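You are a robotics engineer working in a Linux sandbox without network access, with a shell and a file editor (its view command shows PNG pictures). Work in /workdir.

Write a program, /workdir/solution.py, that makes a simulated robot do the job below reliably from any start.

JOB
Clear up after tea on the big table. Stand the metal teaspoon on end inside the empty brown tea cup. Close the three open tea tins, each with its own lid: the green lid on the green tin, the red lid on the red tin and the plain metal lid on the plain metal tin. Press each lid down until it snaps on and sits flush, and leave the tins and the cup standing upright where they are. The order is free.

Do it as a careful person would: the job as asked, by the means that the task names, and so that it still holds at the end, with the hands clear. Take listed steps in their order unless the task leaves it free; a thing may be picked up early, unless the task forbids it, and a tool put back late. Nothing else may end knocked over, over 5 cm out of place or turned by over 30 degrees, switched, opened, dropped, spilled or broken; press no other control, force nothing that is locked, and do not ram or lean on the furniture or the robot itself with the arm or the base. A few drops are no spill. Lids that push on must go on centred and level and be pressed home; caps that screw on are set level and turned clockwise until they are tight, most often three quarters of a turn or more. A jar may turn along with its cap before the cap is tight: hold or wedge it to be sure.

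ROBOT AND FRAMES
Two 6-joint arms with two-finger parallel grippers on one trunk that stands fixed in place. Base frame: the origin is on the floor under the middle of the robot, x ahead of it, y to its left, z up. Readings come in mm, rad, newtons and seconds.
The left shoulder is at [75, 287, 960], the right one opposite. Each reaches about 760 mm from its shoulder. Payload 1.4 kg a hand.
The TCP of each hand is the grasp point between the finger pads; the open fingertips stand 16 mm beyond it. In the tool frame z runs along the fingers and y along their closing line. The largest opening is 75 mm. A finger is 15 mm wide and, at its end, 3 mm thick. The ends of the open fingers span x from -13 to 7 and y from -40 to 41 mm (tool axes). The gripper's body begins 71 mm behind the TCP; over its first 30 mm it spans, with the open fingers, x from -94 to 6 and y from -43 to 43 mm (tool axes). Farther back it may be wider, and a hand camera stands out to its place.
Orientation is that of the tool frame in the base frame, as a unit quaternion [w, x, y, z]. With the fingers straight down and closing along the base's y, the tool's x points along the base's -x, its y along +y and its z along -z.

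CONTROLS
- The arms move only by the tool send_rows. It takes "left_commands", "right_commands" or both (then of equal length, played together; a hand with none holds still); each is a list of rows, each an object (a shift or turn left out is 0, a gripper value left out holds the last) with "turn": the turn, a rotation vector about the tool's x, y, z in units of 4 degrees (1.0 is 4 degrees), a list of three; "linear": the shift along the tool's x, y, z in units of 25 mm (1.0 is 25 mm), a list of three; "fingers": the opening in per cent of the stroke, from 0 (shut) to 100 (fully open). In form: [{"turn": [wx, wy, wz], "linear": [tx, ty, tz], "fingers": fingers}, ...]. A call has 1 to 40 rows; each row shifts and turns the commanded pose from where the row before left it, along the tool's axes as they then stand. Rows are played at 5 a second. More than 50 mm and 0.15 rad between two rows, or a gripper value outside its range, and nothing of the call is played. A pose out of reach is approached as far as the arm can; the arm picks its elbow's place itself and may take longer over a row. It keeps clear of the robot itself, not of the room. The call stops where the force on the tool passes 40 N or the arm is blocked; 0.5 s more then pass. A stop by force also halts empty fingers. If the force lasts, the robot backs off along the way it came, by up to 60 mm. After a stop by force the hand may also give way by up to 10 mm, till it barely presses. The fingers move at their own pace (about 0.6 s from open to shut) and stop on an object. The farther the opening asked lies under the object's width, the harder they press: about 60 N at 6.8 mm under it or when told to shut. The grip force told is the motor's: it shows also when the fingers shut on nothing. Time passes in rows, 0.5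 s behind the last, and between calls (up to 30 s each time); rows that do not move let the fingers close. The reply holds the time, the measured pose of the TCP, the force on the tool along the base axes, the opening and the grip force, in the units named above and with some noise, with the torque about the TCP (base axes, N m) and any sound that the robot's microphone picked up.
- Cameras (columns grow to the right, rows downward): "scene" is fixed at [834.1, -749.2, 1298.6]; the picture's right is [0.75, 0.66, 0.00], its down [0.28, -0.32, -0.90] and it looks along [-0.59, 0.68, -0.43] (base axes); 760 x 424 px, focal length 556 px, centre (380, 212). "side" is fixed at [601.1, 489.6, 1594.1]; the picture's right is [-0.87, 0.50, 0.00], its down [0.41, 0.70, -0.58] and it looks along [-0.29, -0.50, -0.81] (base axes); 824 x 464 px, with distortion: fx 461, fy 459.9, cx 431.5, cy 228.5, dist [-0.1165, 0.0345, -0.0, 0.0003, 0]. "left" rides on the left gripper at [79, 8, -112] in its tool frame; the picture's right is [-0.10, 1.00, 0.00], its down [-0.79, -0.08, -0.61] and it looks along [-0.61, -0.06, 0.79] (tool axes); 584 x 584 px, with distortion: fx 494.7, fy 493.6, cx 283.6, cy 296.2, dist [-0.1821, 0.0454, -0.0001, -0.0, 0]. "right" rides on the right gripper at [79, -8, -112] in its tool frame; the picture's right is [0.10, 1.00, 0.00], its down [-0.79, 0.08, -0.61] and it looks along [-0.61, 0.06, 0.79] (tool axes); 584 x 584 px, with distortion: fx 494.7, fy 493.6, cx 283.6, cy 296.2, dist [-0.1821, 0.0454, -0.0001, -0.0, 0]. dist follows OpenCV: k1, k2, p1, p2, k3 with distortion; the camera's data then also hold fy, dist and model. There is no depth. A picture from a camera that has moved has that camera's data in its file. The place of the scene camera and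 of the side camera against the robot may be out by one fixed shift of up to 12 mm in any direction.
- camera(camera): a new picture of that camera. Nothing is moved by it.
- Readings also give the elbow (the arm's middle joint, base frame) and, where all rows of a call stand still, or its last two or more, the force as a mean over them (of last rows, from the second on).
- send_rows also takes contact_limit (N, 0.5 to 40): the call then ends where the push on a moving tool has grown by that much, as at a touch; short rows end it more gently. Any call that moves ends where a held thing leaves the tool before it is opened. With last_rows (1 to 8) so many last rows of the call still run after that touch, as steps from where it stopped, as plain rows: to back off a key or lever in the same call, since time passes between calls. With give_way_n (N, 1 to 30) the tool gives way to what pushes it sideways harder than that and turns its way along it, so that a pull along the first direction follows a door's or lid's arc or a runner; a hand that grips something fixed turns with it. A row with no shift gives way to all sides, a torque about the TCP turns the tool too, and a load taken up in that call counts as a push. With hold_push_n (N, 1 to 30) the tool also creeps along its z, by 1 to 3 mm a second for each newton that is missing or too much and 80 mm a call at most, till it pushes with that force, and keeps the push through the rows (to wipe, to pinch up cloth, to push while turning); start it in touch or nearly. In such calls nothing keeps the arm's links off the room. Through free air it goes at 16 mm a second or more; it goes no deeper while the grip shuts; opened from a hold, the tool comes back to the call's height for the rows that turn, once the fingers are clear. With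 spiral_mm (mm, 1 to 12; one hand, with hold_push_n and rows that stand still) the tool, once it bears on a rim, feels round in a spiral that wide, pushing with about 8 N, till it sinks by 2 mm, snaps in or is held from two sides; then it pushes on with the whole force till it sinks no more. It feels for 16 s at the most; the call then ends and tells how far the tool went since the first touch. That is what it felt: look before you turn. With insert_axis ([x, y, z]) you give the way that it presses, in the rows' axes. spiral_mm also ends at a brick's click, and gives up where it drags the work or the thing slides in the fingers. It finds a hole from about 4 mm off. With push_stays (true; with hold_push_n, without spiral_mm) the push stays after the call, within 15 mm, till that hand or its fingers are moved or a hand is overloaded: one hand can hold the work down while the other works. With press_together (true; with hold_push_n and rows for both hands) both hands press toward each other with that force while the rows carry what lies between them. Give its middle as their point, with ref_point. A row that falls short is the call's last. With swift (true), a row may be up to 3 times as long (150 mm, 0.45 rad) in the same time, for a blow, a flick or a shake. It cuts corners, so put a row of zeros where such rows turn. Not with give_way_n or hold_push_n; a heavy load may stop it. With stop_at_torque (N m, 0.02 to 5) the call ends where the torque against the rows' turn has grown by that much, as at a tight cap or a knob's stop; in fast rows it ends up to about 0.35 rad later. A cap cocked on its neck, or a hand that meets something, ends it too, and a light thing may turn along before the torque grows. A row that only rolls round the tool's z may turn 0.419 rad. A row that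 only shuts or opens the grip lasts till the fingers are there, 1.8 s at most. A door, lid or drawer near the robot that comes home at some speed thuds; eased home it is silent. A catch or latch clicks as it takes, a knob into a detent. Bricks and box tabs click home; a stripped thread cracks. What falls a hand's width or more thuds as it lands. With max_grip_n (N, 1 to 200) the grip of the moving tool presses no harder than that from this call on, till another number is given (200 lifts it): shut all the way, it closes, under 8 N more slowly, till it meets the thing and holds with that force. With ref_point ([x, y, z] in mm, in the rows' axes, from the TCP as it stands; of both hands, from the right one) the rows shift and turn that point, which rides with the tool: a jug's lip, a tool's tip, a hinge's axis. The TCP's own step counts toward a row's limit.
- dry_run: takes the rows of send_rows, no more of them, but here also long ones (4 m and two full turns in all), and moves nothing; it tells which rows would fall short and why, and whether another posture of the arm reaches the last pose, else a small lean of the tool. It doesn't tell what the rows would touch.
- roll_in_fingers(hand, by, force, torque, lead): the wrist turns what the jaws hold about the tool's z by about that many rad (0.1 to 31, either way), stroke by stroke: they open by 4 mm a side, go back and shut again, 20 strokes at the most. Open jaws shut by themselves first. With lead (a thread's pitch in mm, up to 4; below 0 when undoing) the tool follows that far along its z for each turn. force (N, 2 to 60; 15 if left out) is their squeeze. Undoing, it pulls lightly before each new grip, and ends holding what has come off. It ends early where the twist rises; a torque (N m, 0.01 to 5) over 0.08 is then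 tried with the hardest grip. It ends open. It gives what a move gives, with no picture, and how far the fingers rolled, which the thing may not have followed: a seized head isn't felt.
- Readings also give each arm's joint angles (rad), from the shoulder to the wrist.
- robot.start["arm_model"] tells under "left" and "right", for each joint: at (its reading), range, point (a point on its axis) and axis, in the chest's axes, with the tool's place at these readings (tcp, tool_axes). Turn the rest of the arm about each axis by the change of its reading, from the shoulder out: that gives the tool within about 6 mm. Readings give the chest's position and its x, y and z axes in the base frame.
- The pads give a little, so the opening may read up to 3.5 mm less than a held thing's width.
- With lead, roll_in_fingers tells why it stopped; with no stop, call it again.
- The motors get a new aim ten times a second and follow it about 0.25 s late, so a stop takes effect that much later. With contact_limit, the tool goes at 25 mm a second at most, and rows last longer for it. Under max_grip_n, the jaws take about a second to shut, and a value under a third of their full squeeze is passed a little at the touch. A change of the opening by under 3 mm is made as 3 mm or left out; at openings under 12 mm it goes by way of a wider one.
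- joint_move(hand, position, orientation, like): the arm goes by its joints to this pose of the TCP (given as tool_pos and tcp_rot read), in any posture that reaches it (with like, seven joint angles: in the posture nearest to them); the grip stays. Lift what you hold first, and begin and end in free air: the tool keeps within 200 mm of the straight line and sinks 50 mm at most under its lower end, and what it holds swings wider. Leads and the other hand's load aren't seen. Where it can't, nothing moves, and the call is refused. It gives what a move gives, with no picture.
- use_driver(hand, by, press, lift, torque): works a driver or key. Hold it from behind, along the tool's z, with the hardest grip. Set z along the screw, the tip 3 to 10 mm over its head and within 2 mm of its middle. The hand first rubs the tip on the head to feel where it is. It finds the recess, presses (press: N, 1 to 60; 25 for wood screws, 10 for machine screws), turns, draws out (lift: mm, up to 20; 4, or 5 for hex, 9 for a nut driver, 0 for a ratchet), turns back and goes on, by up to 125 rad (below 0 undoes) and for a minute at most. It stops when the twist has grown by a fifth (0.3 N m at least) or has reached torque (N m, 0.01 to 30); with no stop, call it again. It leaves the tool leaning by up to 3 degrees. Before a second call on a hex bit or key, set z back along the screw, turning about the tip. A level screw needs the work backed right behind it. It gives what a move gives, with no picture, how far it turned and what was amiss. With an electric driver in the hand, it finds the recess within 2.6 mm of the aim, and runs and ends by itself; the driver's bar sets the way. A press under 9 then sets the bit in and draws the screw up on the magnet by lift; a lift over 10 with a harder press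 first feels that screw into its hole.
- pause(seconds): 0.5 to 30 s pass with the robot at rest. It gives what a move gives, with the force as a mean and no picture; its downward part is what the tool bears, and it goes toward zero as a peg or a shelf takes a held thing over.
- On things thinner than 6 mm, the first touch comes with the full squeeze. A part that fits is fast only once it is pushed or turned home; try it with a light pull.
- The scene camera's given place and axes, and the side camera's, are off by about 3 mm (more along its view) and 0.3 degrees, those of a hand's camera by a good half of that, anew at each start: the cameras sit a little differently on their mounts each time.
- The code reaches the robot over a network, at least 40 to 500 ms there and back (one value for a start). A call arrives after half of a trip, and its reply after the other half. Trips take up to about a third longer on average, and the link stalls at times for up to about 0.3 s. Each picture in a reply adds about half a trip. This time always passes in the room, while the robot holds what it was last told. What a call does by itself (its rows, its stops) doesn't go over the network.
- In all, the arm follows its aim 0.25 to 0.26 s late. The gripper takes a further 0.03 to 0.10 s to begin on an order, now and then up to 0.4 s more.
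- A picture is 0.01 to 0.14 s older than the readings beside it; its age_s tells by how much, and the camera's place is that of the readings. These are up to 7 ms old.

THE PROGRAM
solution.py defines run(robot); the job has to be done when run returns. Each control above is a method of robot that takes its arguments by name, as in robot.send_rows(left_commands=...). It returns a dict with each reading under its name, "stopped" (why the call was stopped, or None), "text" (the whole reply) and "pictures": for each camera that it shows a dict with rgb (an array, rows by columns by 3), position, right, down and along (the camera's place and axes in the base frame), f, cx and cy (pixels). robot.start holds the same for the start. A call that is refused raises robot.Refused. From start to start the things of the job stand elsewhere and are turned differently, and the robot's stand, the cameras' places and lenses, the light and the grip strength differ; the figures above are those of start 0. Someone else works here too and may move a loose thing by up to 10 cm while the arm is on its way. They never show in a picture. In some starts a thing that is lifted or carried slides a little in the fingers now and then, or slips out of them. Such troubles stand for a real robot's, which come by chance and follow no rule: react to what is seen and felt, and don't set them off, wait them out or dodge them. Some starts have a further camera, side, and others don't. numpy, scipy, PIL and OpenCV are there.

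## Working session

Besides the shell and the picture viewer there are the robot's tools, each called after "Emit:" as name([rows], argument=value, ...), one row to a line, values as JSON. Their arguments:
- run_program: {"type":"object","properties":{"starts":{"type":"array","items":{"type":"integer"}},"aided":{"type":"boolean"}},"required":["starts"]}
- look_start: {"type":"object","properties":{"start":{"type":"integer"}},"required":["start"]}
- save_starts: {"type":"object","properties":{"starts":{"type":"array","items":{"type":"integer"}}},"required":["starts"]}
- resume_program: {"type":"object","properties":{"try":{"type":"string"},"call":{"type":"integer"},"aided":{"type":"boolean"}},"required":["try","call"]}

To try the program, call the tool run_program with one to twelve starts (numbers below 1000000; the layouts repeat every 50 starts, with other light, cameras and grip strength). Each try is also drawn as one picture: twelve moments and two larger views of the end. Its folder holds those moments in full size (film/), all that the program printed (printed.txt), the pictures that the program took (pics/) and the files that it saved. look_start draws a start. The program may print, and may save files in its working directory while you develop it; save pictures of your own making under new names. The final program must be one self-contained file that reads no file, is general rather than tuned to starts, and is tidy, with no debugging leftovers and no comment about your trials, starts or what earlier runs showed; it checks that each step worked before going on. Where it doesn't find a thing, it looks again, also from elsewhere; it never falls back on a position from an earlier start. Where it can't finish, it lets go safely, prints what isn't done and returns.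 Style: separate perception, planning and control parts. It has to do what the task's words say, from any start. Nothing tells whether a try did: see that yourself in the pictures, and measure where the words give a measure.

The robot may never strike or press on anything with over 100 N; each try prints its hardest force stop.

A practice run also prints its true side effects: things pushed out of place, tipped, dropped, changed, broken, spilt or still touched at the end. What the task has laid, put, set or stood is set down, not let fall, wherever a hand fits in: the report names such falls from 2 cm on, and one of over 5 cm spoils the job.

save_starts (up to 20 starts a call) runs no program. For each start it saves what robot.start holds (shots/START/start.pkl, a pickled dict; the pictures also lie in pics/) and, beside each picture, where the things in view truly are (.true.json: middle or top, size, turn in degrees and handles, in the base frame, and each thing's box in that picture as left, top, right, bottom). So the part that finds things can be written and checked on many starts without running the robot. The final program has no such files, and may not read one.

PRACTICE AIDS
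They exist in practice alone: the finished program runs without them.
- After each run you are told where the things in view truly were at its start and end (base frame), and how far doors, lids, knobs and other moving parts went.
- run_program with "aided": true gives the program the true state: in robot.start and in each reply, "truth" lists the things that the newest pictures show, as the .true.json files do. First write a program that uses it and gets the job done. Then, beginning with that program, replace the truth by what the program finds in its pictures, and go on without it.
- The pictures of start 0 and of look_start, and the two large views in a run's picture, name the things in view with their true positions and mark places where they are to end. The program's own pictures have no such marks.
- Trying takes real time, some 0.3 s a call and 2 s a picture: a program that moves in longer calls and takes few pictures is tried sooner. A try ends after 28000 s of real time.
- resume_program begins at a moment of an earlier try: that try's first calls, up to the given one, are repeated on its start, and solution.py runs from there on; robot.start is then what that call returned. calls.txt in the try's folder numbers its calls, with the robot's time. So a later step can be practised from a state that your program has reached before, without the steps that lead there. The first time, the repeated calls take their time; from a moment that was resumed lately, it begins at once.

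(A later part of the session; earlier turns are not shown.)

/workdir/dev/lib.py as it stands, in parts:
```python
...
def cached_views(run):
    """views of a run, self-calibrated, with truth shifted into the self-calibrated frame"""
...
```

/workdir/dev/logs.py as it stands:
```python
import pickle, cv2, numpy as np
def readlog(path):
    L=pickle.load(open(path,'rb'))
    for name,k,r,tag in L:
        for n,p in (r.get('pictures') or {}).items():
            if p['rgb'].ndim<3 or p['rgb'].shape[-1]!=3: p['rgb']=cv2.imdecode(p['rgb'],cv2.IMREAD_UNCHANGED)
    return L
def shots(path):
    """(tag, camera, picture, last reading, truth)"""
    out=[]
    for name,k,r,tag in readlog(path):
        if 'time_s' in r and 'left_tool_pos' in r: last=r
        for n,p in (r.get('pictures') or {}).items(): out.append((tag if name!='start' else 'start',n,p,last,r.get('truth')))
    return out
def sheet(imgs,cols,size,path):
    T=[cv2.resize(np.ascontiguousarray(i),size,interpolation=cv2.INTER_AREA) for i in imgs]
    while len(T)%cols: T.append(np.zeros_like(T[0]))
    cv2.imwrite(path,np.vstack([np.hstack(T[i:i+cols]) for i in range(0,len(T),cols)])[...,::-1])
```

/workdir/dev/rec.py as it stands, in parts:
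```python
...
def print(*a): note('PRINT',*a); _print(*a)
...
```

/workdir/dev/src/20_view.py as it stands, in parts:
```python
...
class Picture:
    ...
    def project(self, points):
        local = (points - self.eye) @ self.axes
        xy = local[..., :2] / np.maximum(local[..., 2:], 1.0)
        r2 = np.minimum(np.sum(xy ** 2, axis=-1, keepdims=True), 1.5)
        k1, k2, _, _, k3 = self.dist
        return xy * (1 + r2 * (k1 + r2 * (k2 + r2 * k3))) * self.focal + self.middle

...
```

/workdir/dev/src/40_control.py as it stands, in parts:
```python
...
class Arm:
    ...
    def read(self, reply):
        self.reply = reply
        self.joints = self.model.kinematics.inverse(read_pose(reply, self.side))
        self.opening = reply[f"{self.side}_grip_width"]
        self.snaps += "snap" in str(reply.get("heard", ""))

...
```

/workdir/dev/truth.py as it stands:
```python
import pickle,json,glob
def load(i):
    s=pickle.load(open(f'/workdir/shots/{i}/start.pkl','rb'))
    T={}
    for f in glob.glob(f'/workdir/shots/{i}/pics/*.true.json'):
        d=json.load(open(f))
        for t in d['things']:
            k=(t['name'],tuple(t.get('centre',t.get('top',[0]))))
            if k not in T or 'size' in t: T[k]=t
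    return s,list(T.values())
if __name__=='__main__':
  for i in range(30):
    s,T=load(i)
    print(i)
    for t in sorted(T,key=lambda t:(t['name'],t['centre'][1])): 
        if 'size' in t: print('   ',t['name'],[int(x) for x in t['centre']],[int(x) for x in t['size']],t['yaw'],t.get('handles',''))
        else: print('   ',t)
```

```bash
cd /workdir && cat dev/src/40_control.py dev/rec.py dev/lib.py
```

```text
# ============================================================ control

class Setback(Exception):
    """A step did not work out; the job may try it again."""


class Arm:
    """Brings one hand to true poses, although its joints are soft and stick."""

    LAG = np.array([3.0, 9.0, 9.0, 5.0, 5.0, 5.0]) * 1e-3
    CLOSE_ENOUGH = np.array([1.0, 1.5, 1.5, 3.0, 3.0, 4.0]) * 1e-3
    STIFFNESS = np.array([80.0, 80.0, 80.0, 60.0, 10.0, 10.0]) * 1e3
    REST = {"linear": [0.0, 0.0, 0.0]}

    def __init__(self, robot, side):
        self.robot, self.side = robot, side
        self.model = ArmModel(robot.start, side)
        self.snaps = 0
        self.read(robot.start)
        self.aim = self.joints

    @property
    def pose(self):
        return self.model.pose(self.joints)

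    def read(self, reply):
        self.reply = reply
        self.joints = self.model.kinematics.inverse(read_pose(reply, self.side))
        self.opening = reply[f"{self.side}_grip_width"]
        self.snaps += "snap" in str(reply.get("heard", ""))

    def anchor(self):
        """In free air, command the pose that the hand has, so that the commanded pose is known exactly."""
        position, orientation, like = (self.reply[f"{self.side}_{key}"] for key in ("tool_pos", "tcp_rot", "joint angles"))
        self.aim = self.joints
        try:
            self.read(self.robot.joint_move(hand=self.side, position=position, orientation=orientation, like=like))
        except self.robot.Refused as refusal:
            print(f"{self.side} arm: {refusal}")

    def send(self, rows):
        try:
            self.read(self.robot.send_rows(**{f"{self.side}_commands": rows}))
        except self.robot.Refused as refusal:
            raise Setback(str(refusal)) from refusal
        if self.reply["stopped"] or "out of reach" in self.reply["text"]:
            self.aim = self.joints
            raise Setback(self.reply["stopped"] or "a pose was out of reach")

    def steps(self, start, end, turn_rate):
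        """The way between two sets of joint angles, as rows of allowed size with the angles they lead to."""
        step = self.model.kinematics.pose(start).inverse().then(self.model.kinematics.pose(end))
        turn = turn_of(step.axes)
        if length(step.pos) < 48 and length(turn) < turn_rate:
            return [({"linear": (step.pos / 25).tolist(), "turn": (turn / (4 * DEG)).tolist()}, end)]
        middle = (start + end) / 2
        return self.steps(start, middle, turn_rate) + self.steps(middle, end, turn_rate)

    def follow(self, aims, turn_rate=0.145):
        """Lead the commanded pose through these joint angles, kept within the joints' limits."""
        aims = [self.model.kinematics.allowed(aim) for aim in aims]
        steps = [step for start, end in zip([self.aim] + aims, aims) for step in self.steps(start, end, turn_rate)]
        for first in range(0, len(steps), 39):
            rows, reached = zip(*steps[first:first + 39])
            self.send([*rows, self.REST])
            self.aim = reached[-1]

    def move(self, *goals, step=30.0):
        """Take the TCP along straight lines, easing in and out, each joint led by its friction's lag."""
        start, joints, aims = self.pose, self.joints, []
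        lead = np.clip(self.aim - joints, -self.LAG, self.LAG)
        for goal in goals:
            first, last = joints, self.model.joints(goal)
            count = int(max(length(goal.pos - start.pos) / step, np.abs(last - first).max() / 0.09)) + 2
            for part in (1 - np.cos(np.linspace(0, np.pi, count + 1)[1:])) / 2:
                axes = self.model.pose(first + part * (last - first)).axes
                before, joints = joints, self.model.joints(Pose(start.pos + part * (goal.pos - start.pos), axes))
                lead = np.where(np.abs(joints - before) > 3e-4, np.sign(joints - before) * self.LAG, lead)
                aims.append(joints + lead)
            start = goal
        self.follow(aims)

    def settle(self, goal, within=1.0, tries=5):
        """Work off what friction leaves of a move, till the TCP is that near to the goal."""
        target = self.model.joints(goal)
        for _ in range(tries):
            if length((goal.pos - self.pose.pos) * [1, 1, 0.6]) < within:
                break
            miss, pull = target - self.joints, self.aim - self.joints
            way = np.sign(miss)
            lead = way * np.clip(way * pull, 0.7 * self.LAG, 3 * self.LAG)
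            self.follow([np.where(np.abs(miss) > self.CLOSE_ENOUGH, target + lead, self.aim)])
        note('  settle', self.pose.pos - goal.pos, np.degrees(turn_of(self.pose.axes @ goal.axes.T)), _)  #D

    def nudge(self, shift):
        """Shift the commanded pose, whatever the hand is touching."""
        self.follow([self.model.joints(self.model.pose(self.aim).shifted(shift))])

    def bear(self, pose, force):
        """Hold a pose at the hand's present height and push down, by stretching each joint's spring."""
        joints = self.model.joints(pose.shifted((self.pose.pos - pose.pos)[2] * UP))
        stretch = self.model.kinematics.levers(joints) @ (-force * UP) / self.STIFFNESS
        self.follow([joints + stretch], turn_rate=0.03)

    def set_fingers(self, opening):
        self.send([{"fingers": 100 * opening / OPEN}, self.REST])

    def look(self):
        view = View(self.robot.camera(camera=self.side)["pictures"][self.side], self.model, self.opening)
        self.joints = view.joints
        return view

    def look_from_afar(self):
        return Picture(self.robot.camera(camera="scene")["pictures"]["scene"])



import pickle as _pk, traceback as _tb
np.set_printoptions(precision=1, suppress=True, linewidth=200, legacy='1.25')
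def note(*a):
    s=' '.join(f'{x:.2f}' if isinstance(x,float) else str(x) for x in a)
    REC.notes.append(f'[{len(REC.log)-1}] '+s); REC.log.append(('note',{}, {},s)) if False else None
class _Rec:
    def __init__(s, robot):
        s._r = robot; s.start = robot.start; s.Refused = robot.Refused; s.log = [('start', {}, robot.start, '')]; s.tag=''; s.notes=[]
    def __getattr__(s, name):
        fn = getattr(s._r, name)
        def call(**k):
            r = fn(**k)
            c = dict(r)
            if c.get('pictures'):
                c['pictures'] = {n: {**p, 'rgb': cv2.imencode('.png', p['rgb'])[1]} for n, p in c['pictures'].items()}
            s.log.append((name, k, c, s.tag))
            if r.get('stopped') or r.get('heard'): note('!!', r.get('stopped'), r.get('heard'))
            return r
        return call
_run = run
_print = print
def print(*a): note('PRINT',*a); _print(*a)
def run(robot):
    global REC
    REC = r = _Rec(robot)
    try: _run(r)
    except Exception:
        note(_tb.format_exc()); raise
    finally:
        _pk.dump(r.log, open('log.pkl', 'wb')); open('notes.txt','w').write('\n'.join(r.notes)+'\n')
import sys,glob,pickle,time
sys.path.insert(0,'/workdir/dev')
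for _f in sorted(glob.glob('/workdir/dev/src/*.py')): exec(compile(open(_f).read(),_f,'exec'))
from logs import *
def note(*a): pass
np.set_printoptions(precision=2, suppress=True, linewidth=200)
def q2R(q): return Rotation.from_quat([q[1],q[2],q[3],q[0]]).as_matrix()
def models_of(s): return {n:ArmModel(s,n) for n in ('left','right')}
def true_things(tr):
    out={}
    for base,names in (('tea caddy',('green tin','red tin')),('tea caddy lid',('green lid','red lid'))):
        for t in tr:
            if t['name']==base and 'size' in t: out.setdefault(base,[]).append(t)
    one={'tea tin':'metal tin','tea tin lid':'metal lid','brown tea cup':'cup','teaspoon':'spoon'}
    res=[(one[t['name']],t) for t in tr if t['name'] in one and 'size' in t]
    for base,kind in (('tea caddy','tin'),('tea caddy lid','lid')):
        for t in out.get(base,[]): res.append((('green ' if t['centre'][1]<-70 else 'red ')+kind,t))
    return dict(res)
def views_of(path):
    L=readlog(path); M=models_of(L[0][2]); out=[]
    for name,k,r,tag in L:
        if 'left_tool_pos' in r: last=r
        if name!='camera': continue
        for n,p in r['pictures'].items():
            if n in M:
                v=View(p,M[n],last[n+'_grip_width']); v.rgb=p['rgb']; v.tag=tag; v.arm=n; v.truth=true_things(r.get('truth') or []); v.last=last
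                out.append(v)
    return M,out
def true_calibrate(M,V,skip=('cup',)):
    S=[]
    for v in V:
        if v.eye[2]>1030: S+=[Sighting(n,v,SHAPES[n],f) for n,f in find_round_things(v,SHAPES)]
    calibrate(list(M.values()),S)
    def ttop(s):
        t=s.view.truth.get(s.name); return None if t is None else np.array(t['centre'][:2])
    for rnd in range(3):
        S=[s for s in S if s.name not in skip and ttop(s) is not None and length(s.measure()[0][:2]-ttop(s))<25 and s.score>.7]
        def res(e):
            for m,o in zip(M.values(),e.reshape(2,-1)): m.errors=o[:9]; m.mount_error=o[9:]
            for v in V: v.place()
            ms=[s.measure() for s in S]
            return np.concatenate([np.r_[m.strain(),m.mount_error/1.5] for m in M.values()]+[np.r_[a,(p[:2]-ttop(s))/1.] for (p,a),s in zip(ms,S)])
        e=least_squares(res,np.concatenate([np.r_[m.errors,m.mount_error] for m in M.values()]),x_scale=np.tile([DEG]*6+[3]*6,2),loss='cauchy',f_scale=3).x; res(e)
        if rnd==2: break
        S=[]
        for v in V:
            for n,t in v.truth.items():
                if n in SHAPES and t.get('tilt',0)==0 and t['foot_top_z'][0]<742:
                    P=np.r_[t['centre'][:2],TABLE+SHAPES[n].height]
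                    if (P-v.eye)@v.axes[:,2]<60: continue
                    f=fit(v,SHAPES[n],standing(P),6,1.5*DEG)
                    if f.seen>.6: S.append(Sighting(n,v,SHAPES[n],f))
    return S
def loadV(st):
    out=[]
    for d in pickle.load(open(f'/tmp/V{st}.pkl','rb')):
        v=View.__new__(View); v.__dict__.update(d); out.append(v)
    return out
SHAPES=Scene([]).shapes
import os
def cached_views(run):
    """views of a run, self-calibrated, with truth shifted into the self-calibrated frame"""
    L=readlog(f'/workdir/runs/{run}/log.pkl'); M=models_of(L[0][2]); V=[]
    for i,(name,k,r,tag) in enumerate(L):
        if 'left_tool_pos' in r: last=r
        if name!='camera': continue
        for n,p in r['pictures'].items():
            if n in M:
                v=View(p,M[n],last[n+'_grip_width']); v.rgb=p['rgb']; v.arm=n; v.truth=true_things(r.get('truth') or []); v.last=last; v.i=i; v.run=run; v.opening=last[n+'_grip_width']
                V.append(v)
    c=f'/workdir/runs/{run}/cal.pkl'
    if not os.path.exists(c):
        for n in M: centre_camera(M[n],[v for v in V if v.arm==n and v.eye[2]>1030 and v.opening>74][:4])
        S=[Sighting(n,v,SHAPES[n],f) for v in V if v.eye[2]>1030 for n,f in find_round_things(v,SHAPES) if n in v.truth and length(f.pos[:2]-v.truth[n]['centre'][:2])<45 and v.truth[n]['foot_top_z'][0]<742 and not (n.endswith('tin') and v.truth.get(n.replace('tin','lid'),{'centre':[0,0,0]})['centre'][2]>800)]
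        calibrate(list(M.values()),S)
        sh=np.median([s.measure()[0][:2]-s.view.truth[s.name]['centre'][:2] for s in S],axis=0)
        pickle.dump(({n:(m.errors,m.mount_error) for n,m in M.items()},sh),open(c,'wb'))
    E,sh=pickle.load(open(c,'rb'))
    for n,m in M.items(): m.errors,m.mount_error=E[n]
    for v in V: v.place(); v.shift=np.r_[sh,0]
    return V
def true_spoon(v):
    t=v.truth.get('spoon')
    if t and t['foot_top_z'][1]<756: return Pose(np.r_[t['centre'][:2],TABLE]+v.shift,rot_z(t['yaw']*DEG))
```

```bash
cd /workdir && cat dev/src/50_job.py
```

```text
# ============================================================ the job

COLOURS = ("green", "red", "metal")
ATTEMPTS = 5


class Hand:
    """One arm with its planner, and what it carries."""

    def __init__(self, arm, scene):
        self.arm, self.scene = arm, scene
        self.planner = Planner(arm.model, scene)
        self.outward = np.sign(arm.model.kinematics.foot[1])
        self.shape = self.held = None

    def load(self):
        return self.held.apply(self.shape.hull()) if self.held else NO_LOAD

    def lift(self):
        self.arm.move(self.arm.pose.shifted(25 * UP), step=8.0)

    def travel(self, goal):
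        """Go up, over the things, and down to the goal."""
        ends = self.arm.pose, goal
        up, over = (self.planner.hover(pose, self.load()) for pose in ends)
        way = [pose for pose, end in zip((up, over), ends) if length(pose.pos - end.pos) > 3]
        self.arm.move(*way, goal)

    def come_down(self, goal):
        self.arm.settle(goal.shifted((self.arm.pose.pos - goal.pos)[2] * UP), within=1.5, tries=3)
        self.arm.move(goal, step=5.0)
        self.arm.settle(goal, within=1.5, tries=2)

    def park(self):
        rest = Pose(self.arm.model.kinematics.foot + [200, 150 * self.outward, 40], hand_axes(0.0, 5 * DEG))
        if length(self.arm.pose.pos - rest.pos) > 40:
            self.travel(rest)

    def look(self):
        """A picture, with what a held lid hides left out."""
        view = self.arm.look()
        if isinstance(self.shape, Round):
            held = find_in_hand(view, self.shape, self.held)
            if held is None:
                raise Setback("the lid is not seen between the fingers")
            note('  held', held.pos, np.degrees(turn_of(turn_between(self.held.axes[:,2], held.axes[:,2]))))  #D
            self.held = held
            view.cover(view.hand.apply(self.load()))
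        return view

    def look_at(self, point, yaw):
        """A picture of a point from above, in a list that is empty if the arm cannot get there."""
        pose = self.planner.viewpoint(point, yaw)
        if pose is None:
            return []
        self.travel(pose)
        return [self.look()]

    def sweep(self, turn):
        """Pictures of this arm's half of the table."""
        points = ((370, 290, 14), (510, 290, 100), (510, 90, 100), (370, 90, 14))
        return [view for x, y, height in points
                for view in self.look_at(np.array([x, y * self.outward, TABLE + height]), -turn * self.outward)]

    def spot(self, name):
        """Look where a thing was and, if it is gone, round about."""
        place = self.scene.place_of(name)
        bearing = self.arm.model.bearing(place)
        for ahead, aside, turn in ((0, 0, 0), (-70, 0, 0), (60, 0, 0), (0, 80, -0.5), (0, -80, 0.5)):
            if name in self.scene.take_in(self.look_at(place + rot_z(bearing) @ [ahead, aside, 0], bearing + turn)):
                note('spot', name, self.scene.place_of(name), ahead, aside)  #D
                return
        self.scene.forget(name)
        raise Setback(f"the {name} is not where it was")

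    def let_go(self, opening, retreat):
        self.arm.set_fingers(opening)
        self.shape = self.held = None
        self.arm.move(self.arm.pose.shifted(retreat), step=8.0)

    def press(self, seat):
        """Push down ever harder with the hand at that pose, till a snap is heard or the robot stops it."""
        snaps = self.arm.snaps
        with suppress(Setback):
            for force in range(4, 46, 3):
                self.arm.bear(seat, force)
                note('  press', force, self.arm.pose.pos - seat.pos)  #D
                if self.arm.snaps > snaps:
                    break
        for _ in range(2):
            self.arm.bear(seat, 1.0)


class Work:
    """Something done with one thing in one hand. After a setback, the thing is put back where it lay."""

    def __init__(self, hand, name):
        self.hand, self.arm, self.scene, self.name = hand, hand.arm, hand.scene, name

    def __enter__(self):
        return self

    def __exit__(self, kind, setback, trace):
        for _ in range(3 if kind is Setback else 0):
            with suppress(Setback):
                self.give_up()
                return

    def give_up(self):
        self.arm.send([Arm.REST] * 3)
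        if self.hand.held and not self.still_held():
            note('LOST', self.name)  #D
            self.hand.shape = self.hand.held = None
            self.scene.forget(self.name)
        if not self.hand.held:
            self.arm.set_fingers(min(self.arm.opening + 25, OPEN))
        self.hand.lift()
        self.arm.anchor()
        if self.hand.held:
            self.put_back()


class LidWork(Work):
    """Takes one lid to its tin and presses it home."""

    TILT = 6 * DEG
    SHORT = 8.0

    def __init__(self, hand, lid, tin, plan):
        super().__init__(hand, lid)
        self.tin, self.plan, self.yaw, self.pitch = tin, plan, plan.yaw, plan.pitch
        self.shape = self.scene.shapes[lid]

    def still_held(self):
        return self.arm.opening > self.shape.radius

    def take(self):
        """Slide the open fingers round the lid from behind, which centres it, and shut them."""
        self.arm.set_fingers(OPEN)
        self.hand.travel(lid_way(self.scene.places[self.name], self.yaw, self.pitch)[0])
        fix = self.scene.confirm(self.hand.look(), self.name)
        if fix is None:
            raise Setback(f"the {self.name} is not where it was")
        note('lid', fix.pos, fix.score)  #D
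        _, behind, grasp = lid_way(fix.pos, self.yaw, self.pitch)
        self.arm.move(behind, step=12.0)
        self.arm.settle(behind)
        for _ in range(3):
            self.arm.move(grasp, step=3.0)
            self.arm.settle(grasp, within=2.0, tries=3)
            view = self.hand.look()
            held = find_in_hand(view, self.shape, lid_in_hand(self.pitch))
            if held is None:
                raise Setback(f"the {self.name} did not come between the fingers")
            grasp = lid_way(view.hand.apply(held.pos), self.yaw, self.pitch)[2]
            note('  round', view.hand.apply(held.pos) - fix.pos, grasp.pos - view.hand.pos)  #D
            if length(grasp.pos - view.hand.pos) < 4.0:
                break
        self.arm.set_fingers(0.0)
        if self.arm.opening < 2 * self.shape.radius - 7:
            raise Setback(f"the fingers missed the {self.name}")
        self.hand.shape, self.hand.held = self.shape, held
        self.hand.lift()

    def put_back(self):
        self.yaw = self.plan.yaw
        with suppress(Setback):
            self.hand.look()
        goal = self.hand_with(self.scene.places[self.name] - self.shape.height * UP)
        self.hand.travel(goal.shifted(25 * UP))
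        self.hand.come_down(goal)
        self.hand.let_go(OPEN, 15 * UP - 30 * heading(self.yaw))

    def hand_with(self, mouth, tilt=0.0):
        """The hand's pose with the middle of the lid's mouth there and its near edge lowered by tilt."""
        axes = hand_axes(self.yaw, self.pitch)
        axis = np.cos(tilt) * UP - np.sin(tilt) * heading(self.yaw)
        axes = turn_between(axes @ self.hand.held.axes[:, 2], axis) @ axes
        return Pose(mouth - axes @ self.hand.held.apply(-self.shape.height * UP), axes)

    def mouth(self):
        return self.arm.pose.then(self.hand.held).apply(-self.shape.height * UP)

    def face_tin(self):
        """Carry the lid to just short of the tin; the middle of the tin's top, or None if it is not there."""
        merit, self.yaw = self.hand.planner.approach(self.tin, self.pitch, self.hand.load())
        if merit < POOR:
            raise Setback(f"the {self.tin} cannot be reached with the lid")
        self.hand.travel(self.hand_with(self.scene.places[self.tin] - 35 * heading(self.yaw) + 27 * UP))
        fix = self.scene.confirm(self.hand.look(), self.tin)
        note('tin', merit, fix and (fix.pos, round(fix.score,2), round(fix.seen,2)))  #D
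        return fix and fix.pos

    def hook(self, top):
        """Hook the lid's near edge behind the neck and slide it on till it drops over; whether it did."""
        frame = rot_z(self.yaw)
        start = self.hand_with(top + frame @ [-self.SHORT, 0, 11], self.TILT)
        self.arm.move(start, step=8.0)
        self.arm.settle(start, within=2.5, tries=2)
        fix = fit(self.hand.look(), self.scene.shapes[self.tin], standing(top), (3.0, 3.0, 1.0), 0.3 * DEG)
        note('  tin again', fix.pos - top, fix.score, fix.seen)  #D
        if fix.score < 0.45:
            return False
        self.arm.move(self.hand_with(fix.pos + frame @ [-self.SHORT, 0, 0], self.TILT), step=3.0)
        for _ in range(20):
            ahead, aside, over = (self.mouth() - fix.pos) @ frame
            sag = (self.arm.pose.pos - self.arm.model.pose(self.arm.aim).pos)[2]
            note('  hook', np.array([ahead, aside, over, sag]))  #D
            if over < -9:
                return True
            if ahead > 5:
                break
            forward = 1.5 if over < 1 or sag > 12 else -0.5 * (ahead + self.SHORT)
            self.arm.nudge(frame @ [forward, -0.5 * aside, -1.5 if sag < 14 else 0.0])
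        return False

    def put_on(self):
        """Set the lid on the tin, press it down and let go."""
        for _ in range(ATTEMPTS):
            top = self.face_tin()
            if top is None:
                self.hand.spot(self.tin)
            elif self.hook(top):
                self.hand.press(self.hand_with(self.mouth()))
                self.hand.let_go(OPEN, 15 * UP - 40 * heading(self.yaw))
                return
            else:
                self.hand.lift()
        raise Setback(f"the {self.name} did not go onto the {self.tin}")


class PressWork(Work):
    """Presses a lid that lies on its tin home, with the fingertips from above."""

    FINGERTIP = np.array([7.0, 0.0, 16.0])

    def press(self, plan):
        self.arm.set_fingers(OPEN)
        self.hand.travel(lid_way(self.scene.places[self.name], plan.yaw, plan.pitch)[0])
        fix = self.scene.confirm(self.hand.look(), self.name)
        if fix is None:
            raise Setback(f"the {self.name} is not where it was")
        self.arm.set_fingers(36.0)
        axes = hand_axes(plan.yaw, plan.pitch)
        seat = Pose(fix.pos - axes @ self.FINGERTIP, axes)
        self.arm.move(seat.shifted(15 * UP), step=8.0)
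        self.hand.come_down(seat)
        self.hand.press(seat)
        self.hand.lift()
        self.hand.let_go(OPEN, -35 * heading(plan.yaw))


class SpoonWork(Work):
    """Takes the spoon by its handle and stands it in the cup, or lays it down more handily."""

    def __init__(self, hand, grip):
        super().__init__(hand, "spoon")
        self.grip = grip

    def still_held(self):
        return self.arm.opening > 1.0

    def take(self):
        self.arm.set_fingers(SPOON_OPENING)
        self.hand.travel(self.grip.hand_for(self.scene.spoon).shifted(30 * UP))
        fix = find_spoon_close_by(self.hand.look(), self.scene.spoon)
        if fix is None:
            raise Setback("the spoon is not where it was")
        self.scene.spoon = Pose(np.append(fix.pos[:2], TABLE), rot_z(yaw_of(fix.axes[:, 0])))
        self.hand.come_down(self.grip.hand_for(self.scene.spoon))
        self.arm.set_fingers(0.0)
        if not self.still_held():
            raise Setback("the fingers missed the spoon")
        self.hand.shape, self.hand.held = SPOON, self.grip.held()
        self.hand.lift()
        note('spoon grip', self.arm.opening)  #D
        self.hand.look()  #D

    def put_back(self):
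        self.lay(self.scene.spoon)

    def lay(self, spoon):
        goal = self.grip.hand_for(spoon)
        self.hand.travel(goal.shifted(25 * UP))
        self.hand.come_down(goal)
        self.scene.spoon = spoon
        self.hand.let_go(SPOON_OPENING, 30 * UP)

    def face_cup(self):
        """Bring the spoon upright over the cup; the hand's pose with the spoon in it."""
        for _ in range(ATTEMPTS):
            self.hand.spot("cup")
            before = self.arm.look_from_afar()
            merit, yaw, lean = self.hand.planner.into_cup(self.grip)
            note('into cup', merit, yaw / DEG, lean / DEG)  #D
            if merit < POOR:
                raise Setback("the cup cannot be reached with the spoon")
            goal = self.grip.hand_for(spoon_in_cup(self.scene.places["cup"], yaw, lean))
            self.hand.travel(goal.shifted(CUP_ENTRY * UP))
            self.arm.settle(goal.shifted(CUP_ENTRY * UP), within=2.0)
            self.hand.look()  #D
            if not cup_has_gone(before, self.arm.look_from_afar(), self.scene.places["cup"]):
                break
        return goal

    def stand(self):
        goal = self.face_cup()
        self.arm.move(goal.shifted(12 * UP), step=8.0)
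        self.hand.come_down(goal)
        self.hand.look()  #D
        self.scene.forget("spoon")
        self.hand.let_go(SPOON_OPENING + 15, -45 * goal.axes[:, 2] + 15 * UP)
        self.hand.look()  #D
        self.arm.set_fingers(OPEN)  #D
        self.hand.look()  #D
        self.hand.spot("cup")  #D


class Job:
    def __init__(self, robot):
        arms = [Arm(robot, side) for side in ("left", "right")]
        self.scene = Scene([arm.model for arm in arms])
        self.hands = {arm.side: Hand(arm, self.scene) for arm in arms}
        self.planners = [hand.planner for hand in self.hands.values()]
        self.left_to_do = [f"{colour} tin" for colour in COLOURS] + ["spoon"]
        self.snapped = set()

    def use(self, side):
        """The hand of that side, with the other one out of its way."""
        for hand in self.hands.values():
            if hand.arm.side != side:
                hand.park()
        return self.hands[side]

    def survey(self, turn):
        views = []
        for side in self.hands:
            hand = self.use(side)
            hand.arm.set_fingers(OPEN)
            own = hand.sweep(turn)
            centre_camera(hand.arm.model, own)
            views += own
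        self.scene.take_in(views)
        note('survey', {k: v[:2].round() for k, v in self.scene.places.items()}, self.scene.place_of('spoon'))  #D

    def search(self, *names):
        """Survey the table, from ever other sides, till the named things are found."""
        for turn in (0.0, 0.5, -0.4, None):
            missing = [name for name in names if self.scene.place_of(name) is None]
            if missing and turn is None:
                raise Setback("not found: " + ", ".join(missing))
            if missing:
                self.survey(turn)

    def fresh_plan(self, name, make_plan):
        """The plan for a thing, made after the hand that is to carry it out has seen it from above."""
        plan = make_plan()
        for _ in range(3):
            if plan.merit < POOR:
                break
            side = plan.side
            self.use(side).spot(name)
            plan = make_plan()
            if plan.side == side and plan.merit >= POOR:
                note('plan', name, plan.side, plan.merit, (plan.yaw/DEG, plan.pitch/DEG) if name!='spoon' else (plan.grip, plan.lay_at and (plan.lay_at.pos, yaw_of(plan.lay_at.axes[:,0])/DEG)))  #D
                return plan
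        raise Setback(f"no way to get at the {name}")

    def plan_lid(self, lid, tin):
        return max(planner.plan_lid(lid, tin) for planner in self.planners)

    def close(self, tin):
        lid = tin.replace("tin", "lid")
        if lid in self.scene.shapes:
            self.search(lid, tin)
            plan = self.fresh_plan(lid, lambda: self.plan_lid(lid, tin))
            hand = self.use(plan.side)
            snaps = hand.arm.snaps
            with LidWork(hand, lid, tin, plan) as work:
                work.take()
                work.put_on()
            self.scene.put_together(lid, tin)
        else:
            self.search(tin)
            plan = self.fresh_plan(tin, lambda: max(planner.plan_press(tin) for planner in self.planners))
            hand = self.use(plan.side)
            snaps = hand.arm.snaps
            with PressWork(hand, tin) as work:
                work.press(plan)
        if hand.arm.snaps > snaps:
            self.snapped.add(tin)
        fix = self.scene.confirm(hand.look(), tin)
        note('closed', tin in self.snapped, fix and (fix.pos, fix.score))  #D
        if fix is None:
            hand.spot(tin)
        if tin not in self.snapped:
            raise Setback(f"the {lid} has not snapped on")
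        self.left_to_do.remove(tin)

    def stand_spoon(self, _):
        self.search("spoon", "cup")
        plan = self.fresh_plan("spoon", lambda: plan_spoon(self.planners, self.scene))
        with SpoonWork(self.use(plan.side), plan.grip) as work:
            work.take()
            if plan.lay_at:
                work.lay(plan.lay_at)
            else:
                work.stand()
                self.left_to_do.remove("spoon")

    def ease(self, name):
        """How easy a part of the job is as things stand. The spoon comes last, when the lids are out of its way."""
        lid = name.replace("tin", "lid")
        return self.plan_lid(lid, name).merit if {lid, name} <= set(self.scene.places) else -np.inf

    def do(self):
        for hand in self.hands.values():
            hand.arm.anchor()
        with suppress(Setback):
            self.search("spoon", *self.scene.shapes)
        for _ in range(ATTEMPTS + 1):
            this_round = list(self.left_to_do)
            while this_round and not any(hand.held for hand in self.hands.values()):
                name = max(this_round, key=self.ease)
                this_round.remove(name)
                try:
                    (self.stand_spoon if name == "spoon" else self.close)(name)
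                except Setback as setback:
                    print(f"{name}: {setback}")
        for hand in self.hands.values():
            with suppress(Setback):
                hand.park()
        print("not done: " + ", ".join(self.left_to_do) if self.left_to_do else "all done")


def run(robot):
    Job(robot).do()
```

```bash
cd /workdir && cat dev/t20.py; echo ------; cat dev/t21.py; echo ------; cat dev/t14.py; echo -----; cat dev/sh.py dev/logs.py dev/moved.py
```

```text
exec(open('/workdir/dev/lib.py').read())
runs=sys.argv[1:]; bad=[]; n=ok=0
for run in runs:
    for v in cached_views(os.path.basename(run)):
        if v.eye[2]<1030 or v.opening<20: continue
        T=true_spoon(v); f=find_spoon(v)
        good=f is not None and T is not None and length(f.pos-T.pos)<15 and f.axes[:,0]@T.axes[:,0]>.98
        if f is not None and not good: print('FALSE',v.run,v.i,f.pos,f.score,T and T.pos)
        if T is None: continue
        g=fit(v,SPOON,T,(5.,5.,1.),.5*DEG,3*DEG,(8,5,3,3))
        if g.seen<.8: continue
        n+=1; ok+=good
        if not good:
            px=v.project(T.pos).astype(int); im=cv2.copyMakeBorder(v.rgb,130,130,130,130,0)[px[1]:px[1]+260,px[0]:px[0]+260].copy()
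            cv2.putText(im,f'{v.run[-7:]} {v.i} {g.score:.2f}',(2,20),0,.65,(0,255,255),2); bad.append(im)
print(ok,n,len(bad))
if bad: sheet(bad[::max(1,len(bad)//24)][:30],6,(200,200),'/tmp/s3.png')
------
exec(open('/workdir/dev/lib.py').read())
def cands(view):
    grid, lab, free = from_above(view, TABLE + SPOON.BOWL_HEIGHT)
    if free.sum() < 100: return []
    wood = max(np.percentile(lab[..., 2][free], 70), 8.0)
    def greyness(colours): return np.clip(1 - colours[..., 2] / wood, 0, 1)
    def handle_contrast(places, turns):
        spine = SPOON.spine(np.linspace(SPOON.END + 5, SPOON.NECK - 5, 16))
        lanes = spine + np.array([[0, 0, 0], [0, -10, 0], [0, 10, 0]])[:, None]
        pixels = view.project(places[:, None] + np.einsum("tij,lpj->ltpi", turns, lanes))
        middle, left, right = greyness(view.colours(pixels))
        return np.mean(np.clip(middle - np.maximum(left, right), -0.1, 0.3) * view.sees(pixels[0]), axis=1)
    grey = np.where(free, greyness(lab), 0.3).astype(np.float32)
    blobs = cv2.filter2D(grey, -1, ring_kernel(0, 7.0) - ring_kernel(29, 3.0))
    turns = np.array([rot_z(yaw) for yaw in np.arange(0, 360, 1.5) * DEG])
    out=[]
    def sharp(fix):
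        p,t=SPOON.outline(fix.axes,UP); px,n,pl,st,fr=edges_near(view,fix.pos+p,t,3); st=st.max(axis=1); sl=1.5*np.sqrt(st/(1-st+1e-6)); return np.median(sl[fr]) if fr.any() else 0
    for rank,bowl in enumerate(peaks(grid, blobs, 0.2, 25)):
        places = bowl - turns @ [SPOON.BOWL, 0, SPOON.BOWL_HEIGHT]
        hc=handle_contrast(places, turns); best = np.argmax(hc)
        fix = fit(view, SPOON, Pose(places[best], turns[best]), (8.0, 8.0, 1.0), 0.5 * DEG, 4 * DEG, (8, 5, 3, 3))
        P=Pose(fix.pos,fix.axes)
        x=np.linspace(-70,70,15); half=np.interp(x,(-70,15,45,70),(13,13,24,18))
        around=np.vstack([np.c_[x,s*half,0*x+4] for s in(-1,1)]); px=view.project(P.apply(around)); c=view.colours(px); se=view.sees(px)
        hue=np.degrees(np.arctan2(c[:,2],c[:,1])); w=((c[:,2]>.45*wood)&(hue>45)&(hue<95))
        bowlpts=np.array([SPOON.BOWL,0,9])+np.vstack([r*circle(UP,10)*[1.5,1,1] for r in(3,7,10)])
        bg=greyness(view.colours(view.project(P.apply(bowlpts)))).mean()
        bl=view.colours(view.project(P.apply(np.array([SPOON.BOWL,0,9])+np.vstack([r*circle(UP,16)*[1.55,1,1] for r in(2,4,6,8,10)]))))[:,0]; tex=bl.std()/(bl.mean()+16)
        rough=np.median(np.abs(np.diff(c[:,0])))
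        out.append((fix,[rank,blobs[tuple(np.argwhere((grid==bowl).all(-1))[0])],hc[best],handle_contrast(fix.pos[None], fix.axes[None])[0],fix.score,fix.seen,w[se].mean() if se.any() else 0,bg,tex,sharp(fix),rough]))
    return out
R=[]
for run in sys.argv[1:]:
    V=cached_views(os.path.basename(run))
    for j,v in enumerate(V):
        if v.eye[2]<1030 or v.opening<20: continue
        Ts=[true_spoon(u) for u in V[max(j-4,0):j+5]]; Ts=[T for T in Ts if T]
        got=False
        for f,F in cands(v):
            good=any(length(f.pos-T.pos)<15 and f.axes[:,0]@T.axes[:,0]>.98 for T in Ts); got|=good
            R.append((v.run,v.i,good or (v.run=='013_start7' and length(f.pos-[432,10,740])<9 and F[4]>.55),f.pos,F))
        T=true_spoon(v)
        if T and not got and fit(v,SPOON,T,(5.,5.,1.),.5*DEG,3*DEG,(8,5,3,3)).seen>.9: print('no candidate',v.run,v.i)
pickle.dump(R,open('/tmp/spoonF.pkl','wb'))
------
exec(open('/workdir/dev/lib.py').read())
from truth import load
for i in range(30):
    s,T=load(i); M=models_of(s); sc=Scene(list(M.values()))
    def th(n): return sorted([t for t in T if t['name']==n and 'size' in t],key=lambda t:t['centre'][1])
    try:
        D={'green lid':th('tea caddy lid')[0],'red lid':th('tea caddy lid')[1],'green tin':th('tea caddy')[0],'red tin':th('tea caddy')[1],'metal lid':th('tea tin lid')[0],'metal tin':th('tea tin')[0],'cup':th('brown tea cup')[0]}; sp=th('teaspoon')[0]
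    except IndexError: print(i,'incomplete'); continue
    for n,t in D.items(): sc.places[n]=np.r_[t['centre'][:2],TABLE+sc.shapes[n].height]
    class FS:
        def __init__(s,p): s.p=p
        def measure(s): return s.p,np.zeros(3)
    sc.sightings=[FS(p) for p in sc.places.values()]
    sc.spoon=Fix(np.r_[sp['centre'][:2],TABLE],rot_z(sp['yaw']*DEG),1,1,None)
    P={n:Planner(M[n],sc) for n in M}; o=[]; t0=time.time()
    for c in ('green','red','metal'):
        p=max(pl.plan_lid(c+' lid',c+' tin') for pl in P.values())
        o.append(f"{p.side[0]}{p.merit:5.1f} y{(p.yaw-M[p.side].bearing(sc.places[c+' lid']))/DEG:4.0f} p{p.pitch/DEG:.0f}")
        sc.put_together(c+' lid',c+' tin')
    t1=time.time(); p=plan_spoon(list(P.values()),sc)
    print(i,'|'.join(o),'spoon',sp['yaw'],round(p.merit,1),p.side,p.grip and (p.grip.facing,round(p.grip.pitch/DEG),p.grip.along),p.lay_at and (p.lay_at.pos-sc.spoon.pos,round(yaw_of(p.lay_at.axes[:,0])/DEG)),f'{t1-t0:.1f} {time.time()-t1:.1f}')
-----
import sys
sys.path.insert(0,'/workdir/dev')
from logs import *
# usage: sh.py out cols size run:first:last ...
out,cols,size=sys.argv[1],int(sys.argv[2]),int(sys.argv[3]); I=[]
for a in sys.argv[4:]:
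    run,f,l=a.split(':'); L=readlog(f'/workdir/runs/{run}/log.pkl')
    for i,(name,k,r,tag) in enumerate(L):
        if int(f)<=i<=int(l) and name=='camera':
            for n,p in r['pictures'].items():
                im=np.ascontiguousarray(p['rgb']); cv2.putText(im,f'{run[-8:]} {i} {n}',(5,30),0,1,(255,255,0),2); I.append(im)
sheet(I,cols,(size,size),out); print(len(I))
import pickle, cv2, numpy as np
def readlog(path):
    L=pickle.load(open(path,'rb'))
    for name,k,r,tag in L:
        for n,p in (r.get('pictures') or {}).items():
            if p['rgb'].ndim<3 or p['rgb'].shape[-1]!=3: p['rgb']=cv2.imdecode(p['rgb'],cv2.IMREAD_UNCHANGED)
    return L
def shots(path):
    """(tag, camera, picture, last reading, truth)"""
    out=[]
    for name,k,r,tag in readlog(path):
        if 'time_s' in r and 'left_tool_pos' in r: last=r
        for n,p in (r.get('pictures') or {}).items(): out.append((tag if name!='start' else 'start',n,p,last,r.get('truth')))
    return out
def sheet(imgs,cols,size,path):
    T=[cv2.resize(np.ascontiguousarray(i),size,interpolation=cv2.INTER_AREA) for i in imgs]
    while len(T)%cols: T.append(np.zeros_like(T[0]))
    cv2.imwrite(path,np.vstack([np.hstack(T[i:i+cols]) for i in range(0,len(T),cols)])[...,::-1])
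import sys,glob
exec(open('/workdir/dev/lib.py').read())
for run in sys.argv[1:]:
    L=pickle.load(open(run+'/log.pkl','rb')); last={}; hands=None
    for i,(name,k,r,_) in enumerate(L):
        if 'left_tool_pos' in r: hands=[np.round(r[s+'_tool_pos']) for s in ('left','right')]
        if name not in('camera','start'): continue
        for n,t in true_things(r.get('truth') or []).items():
            c=np.array(t['centre'])
            if n in last and 20<length(c-last[n][1])<120 and abs(c[2]-last[n][1][2])<3 and c[2]<812: print(run[-11:],n,last[n],'->',i,c,hands)
            last[n]=(i,c,hands)
```

```bash
cd /workdir && cat runs/013_start2/notes.txt | cut -c1-170 | grep -v "settle\|hook\|press" ; ls runs/013_start2 runs/013_start2/pics | head -80; ls shots | wc -l
```

```text
[22] survey {'red lid': array([350.,  92.]), 'cup': array([370., 217.]), 'red tin': array([499.,   0.]), 'metal tin': array([ 492., -109.]), 'green lid': array([ 350., -2
[26] spot green lid [ 349.6 -289.6  768. ] 0 80
[26] plan green lid right 16.17 (32.04882046692171, 29.999999999999996)
[29] lid [ 348.8 -290.8  767.4] 0.86
[37]   round [3.4 0.1 0.2] [2.1 0.6 0.5]
[41]   held [-3.8 -0.2 -4.3] [-0.3  0.7  0.1]
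[41] tin 18.83 (array([ 449.3, -357.8,  848.6]), 0.77, 0.62)
[43]   held [-3.8 -0.3 -4.1] [-0.2 -0.3  0.1]
[43]   tin again [ 0.2 -0.4 -0.3] 0.78 0.56
[57] !! None snap
[62] closed True (array([ 447.1, -356.2,  853.1]), 0.8366846194762098)
[64] spot metal lid [ 339.8 -169.6  768. ] 0 0
[64] plan metal lid right 17.36 (34.99949272095778, 29.999999999999996)
[67] lid [ 340.5 -170.8  767.9] 0.84
[73]   round [-0.1  1.8 -0.2] [ 0.1  0.8 -0.1]
[77]   held [-3.2 -0.3 -3.8] [ 0.2  0.  -0.1]
[77] tin 17.41 (array([ 492.9, -110.3,  871.4]), 0.8, 0.47)
[79]   held [-3.1 -0.1 -4.1] [ 0.  0. -0.]
[79]   tin again [-0.2 -0.1  0.3] 0.82 0.40
[93] !! None snap
[98] closed True (array([ 492.6, -110.1,  876. ]), 0.808774069603919)
[101] spot red lid [351.   92.3 768. ] 0 0
[101] plan red lid left 14.98 (-25.516601123187975, 29.999999999999996)
[104] lid [350.7  92.4 768.3] 0.89
[110]   round [0.9 0.5 0.1] [-0.3  0.3 -1. ]
[114]   held [-1.9  0.1 -3.6] [-0.1 -0.2  0.1]
[114] tin 16.16 (array([498.7,   1.2, 850.2]), 0.71, 0.59)
[117]   held [-1.8  0.1 -3.8] [-0.1  0.   0.1]
[117]   tin again [-0.7 -0.5  0.3] 0.78 0.56
[131] !! None snap
[136] closed True (array([493.9,  -0.2, 854.8]), 0.8186652723005657)
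[138] spot spoon [356.7 -42.4 740. ] 0 0
[138] plan spoon left 15.82 (SpoonGrip(facing=1, pitch=0.5585053606381855, along=-28.0), None)
[141]   spoon close [ 0.4 -1.8 -0.6] 0.74 1.00
[149] spoon grip 6.20
[152] spot cup [370.4 219.  818. ] 0 0
[153] into cup 15.81 255.00 20.00
[157]   cup change 0.00
[169] spot cup [370.  218.3 818. ] 0 0
[170] PRINT all done
runs/013_start2:
cal.pkl
calls.txt
film
film.png
log.pkl
notes.txt
pics
printed.txt
solution.py

runs/013_start2/pics:
000_left.json
000_left.png
000_right.json
000_right.png
000_scene.json
000_scene.png
000_side.json
000_side.png
007_left.json
007_left.png
010_left.json
010_left.png
012_left.json
012_left.png
015_left.json
015_left.png
020_right.json
020_right.png
023_right.json
023_right.png
025_right.json
025_right.png
028_right.json
028_right.png
031_right.json
031_right.png
033_right.json
033_right.png
038_right.json
038_right.png
048_right.json
048_right.png
053_right.json
053_right.png
055_right.json
055_right.png
078_right.json
078_right.png
081_right.json
081_right.png
085_right.json
085_right.png
092_right.json
092_right.png
097_right.json
097_right.png
099_right.json
099_right.png
121_right.json
121_right.png
125_left.json
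125_left.png
129_left.json
129_left.png
135_left.json
135_left.png
140_left.json
140_left.png
144_left.json
144_left.png
165_left.json
165_left.png
167_left.json
167_left.png
171_left.json
171_left.png
180_left.json
180_left.png
30
```

```bash
cd /workdir && cat > dev/t23.py <<'E'
import pickle,numpy as np,sys
exec(open('/workdir/dev/lib.py').read())
R=pickle.load(open('/tmp/spoonF.pkl','rb'))
F=np.array([r[4] for r in R]); g=np.array([bool(r[2]) for r in R]); P=np.array([r[3] for r in R]); key=[(r[0],r[1]) for r in R]
# rank,blob,hc0,hc,score,seen,wood,bg,tex,sharp,rough
ok=(F[:,5]>.7)&(F[:,0]<14)
print(len(R),g.sum(),(g&ok).sum())
for nm,E in (('simple',F[:,1]+F[:,3]+F[:,4]+.5*F[:,6]),('w',.8*F[:,1]+.65*F[:,3]+F[:,4]+.35*F[:,6]),('wt',.8*F[:,1]+.65*F[:,3]+F[:,4]+.35*F[:,6]+.6*np.minimum(F[:,8],.3))):
    best={}
    for k,e,gg,o in zip(key,E,g,ok):
        if gg and o: best[k]=max(best.get(k,0),e)
    t=np.sort(list(best.values())); print(nm,len(t),'true low',t[:14])
    f=np.where(~g&ok)[0]; f=f[np.argsort(-E[f])][:10]; print('  false',[(round(E[i],2),int(P[i][0]),int(P[i][1])) for i in f])
    f=np.where(~g&ok&(P[:,0]<590))[0]; f=f[np.argsort(-E[f])][:8]; print('  false near',[(round(E[i],2),int(P[i][0]),int(P[i][1])) for i in f])
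E
python dev/t23.py | sed 's/np.float64//g'; python - <<'E'
import sys; sys.path.insert(0,'/workdir/dev')
from truth import load
import numpy as np
S=[]
for i in range(30):
    s,T=load(i)
    for t in T:
        if t['name']=='teaspoon' and 'size' in t: S.append((*t['centre'][:2],t['yaw'])); break
print(np.array(S).round().astype(int).tolist())
E
```

```text
3366 118 103
simple 103 true low [1.3  1.38 1.39 1.49 1.51 1.55 1.62 1.65 1.65 1.67 1.68 1.68 1.69 1.71]
  false [((1.65), 695, 198), ((1.64), 669, 248), ((1.63), 692, 198), ((1.63), 657, 169), ((1.61), 482, -33), ((1.61), 565, -319), ((1.61), 465, -46), ((1.61), 319, -238), ((1.6), 652, 163), ((1.59), 659, 170)]
  false near [((1.61), 482, -33), ((1.61), 565, -319), ((1.61), 465, -46), ((1.61), 319, -238), ((1.57), 563, -269), ((1.57), 347, -24), ((1.54), 563, -279), ((1.53), 563, -312)]
w 103 true low [1.05 1.14 1.14 1.21 1.24 1.3  1.33 1.34 1.37 1.37 1.38 1.39 1.4  1.42]
  false [((1.36), 695, 198), ((1.35), 669, 248), ((1.34), 692, 198), ((1.33), 657, 169), ((1.32), 465, -46), ((1.32), 652, 163), ((1.31), 482, -33), ((1.31), 634, 142), ((1.31), 649, 162), ((1.3), 674, 251)]
  false near [((1.32), 465, -46), ((1.31), 482, -33), ((1.3), 565, -319), ((1.29), 319, -238), ((1.27), 563, -269), ((1.27), 347, -24), ((1.24), 500, -79), ((1.24), 563, -279)]
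wt 103 true low [1.18 1.29 1.32 1.35 1.42 1.45 1.48 1.5  1.52 1.54 1.55 1.56 1.57 1.57]
  false [((1.51), 657, 169), ((1.49), 652, 163), ((1.49), 669, 248), ((1.49), 465, -46), ((1.49), 649, 162), ((1.48), 634, 142), ((1.47), 695, 198), ((1.47), 659, 170), ((1.45), 674, 251), ((1.45), 565, -319)]
  false near [((1.49), 465, -46), ((1.45), 565, -319), ((1.44), 482, -33), ((1.42), 319, -238), ((1.42), 563, -279), ((1.42), 563, -312), ((1.42), 563, -317), ((1.4), 563, -277)]
[[438, -45, 91], [381, 53, -177], [357, -44, -63], [429, -31, 178], [486, -49, -6], [321, -32, -116], [353, 4, -74], [387, 96, -159], [376, 53, 84], [304, 54, -69], [344, 56, -130], [468, -30, 179], [430, 108, -166], [377, 14, -5], [378, 72, 14], [375, 68, -36], [437, -33, 178], [387, 5, 111], [388, -20, 4], [432, -34, 91], [430, 19, -97], [374, -2, -126], [333, 18, 119], [398, -44, 113], [392, 37, 21], [371, 19, 115], [395, 2, 21], [406, -47, -58], [379, -33, -176], [439, -18, -164]]
```

```bash
cd /workdir && cat > dev/t24.py <<'E'
import pickle,numpy as np,sys
exec(open('/workdir/dev/lib.py').read())
R=pickle.load(open('/tmp/spoonF.pkl','rb'))
F=np.array([r[4] for r in R]); g=np.array([bool(r[2]) for r in R]); P=np.array([r[3] for r in R]); key=[(r[0],r[1]) for r in R]
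ok=(F[:,5]>.7)&(F[:,0]<14); E=F[:,1]+F[:,3]+F[:,4]+.5*F[:,6]
best={}
for i,k in enumerate(key):
    if g[i] and ok[i] and (k not in best or E[i]>E[best[k]]): best[k]=i
T=sorted(best.values(),key=lambda i:E[i])[:12]
f=np.where(~g&ok&(P[:,0]<590))[0]; f=list(f[np.argsort(-E[f])][:8]); f2=np.where(~g&ok&(P[:,0]>590))[0]; f+=list(f2[np.argsort(-E[f2])][:4])
C={}; I=[]
for i in T+f:
    run,n=key[i]
    if run not in C: C[run]={v.i:v for v in cached_views(run)}
    v=C[run][n]; px=v.project(P[i]).astype(int); im=cv2.copyMakeBorder(v.rgb,130,130,130,130,0)[px[1]:px[1]+260,px[0]:px[0]+260].copy()
    cv2.putText(im,f'{run[-7:]} {n} {E[i]:.2f}',(2,18),0,.6,(0,255,255) if g[i] else (255,0,0),2); cv2.putText(im,' '.join(f'{x:.2f}'[1:] for x in F[i,[1,3,4,6]]),(2,250),0,.6,(0,255,255),2); I.append(im)
sheet(I,6,(230,230),'/tmp/s3.png')
E
python dev/t24.py
```

```text
(no output)
```

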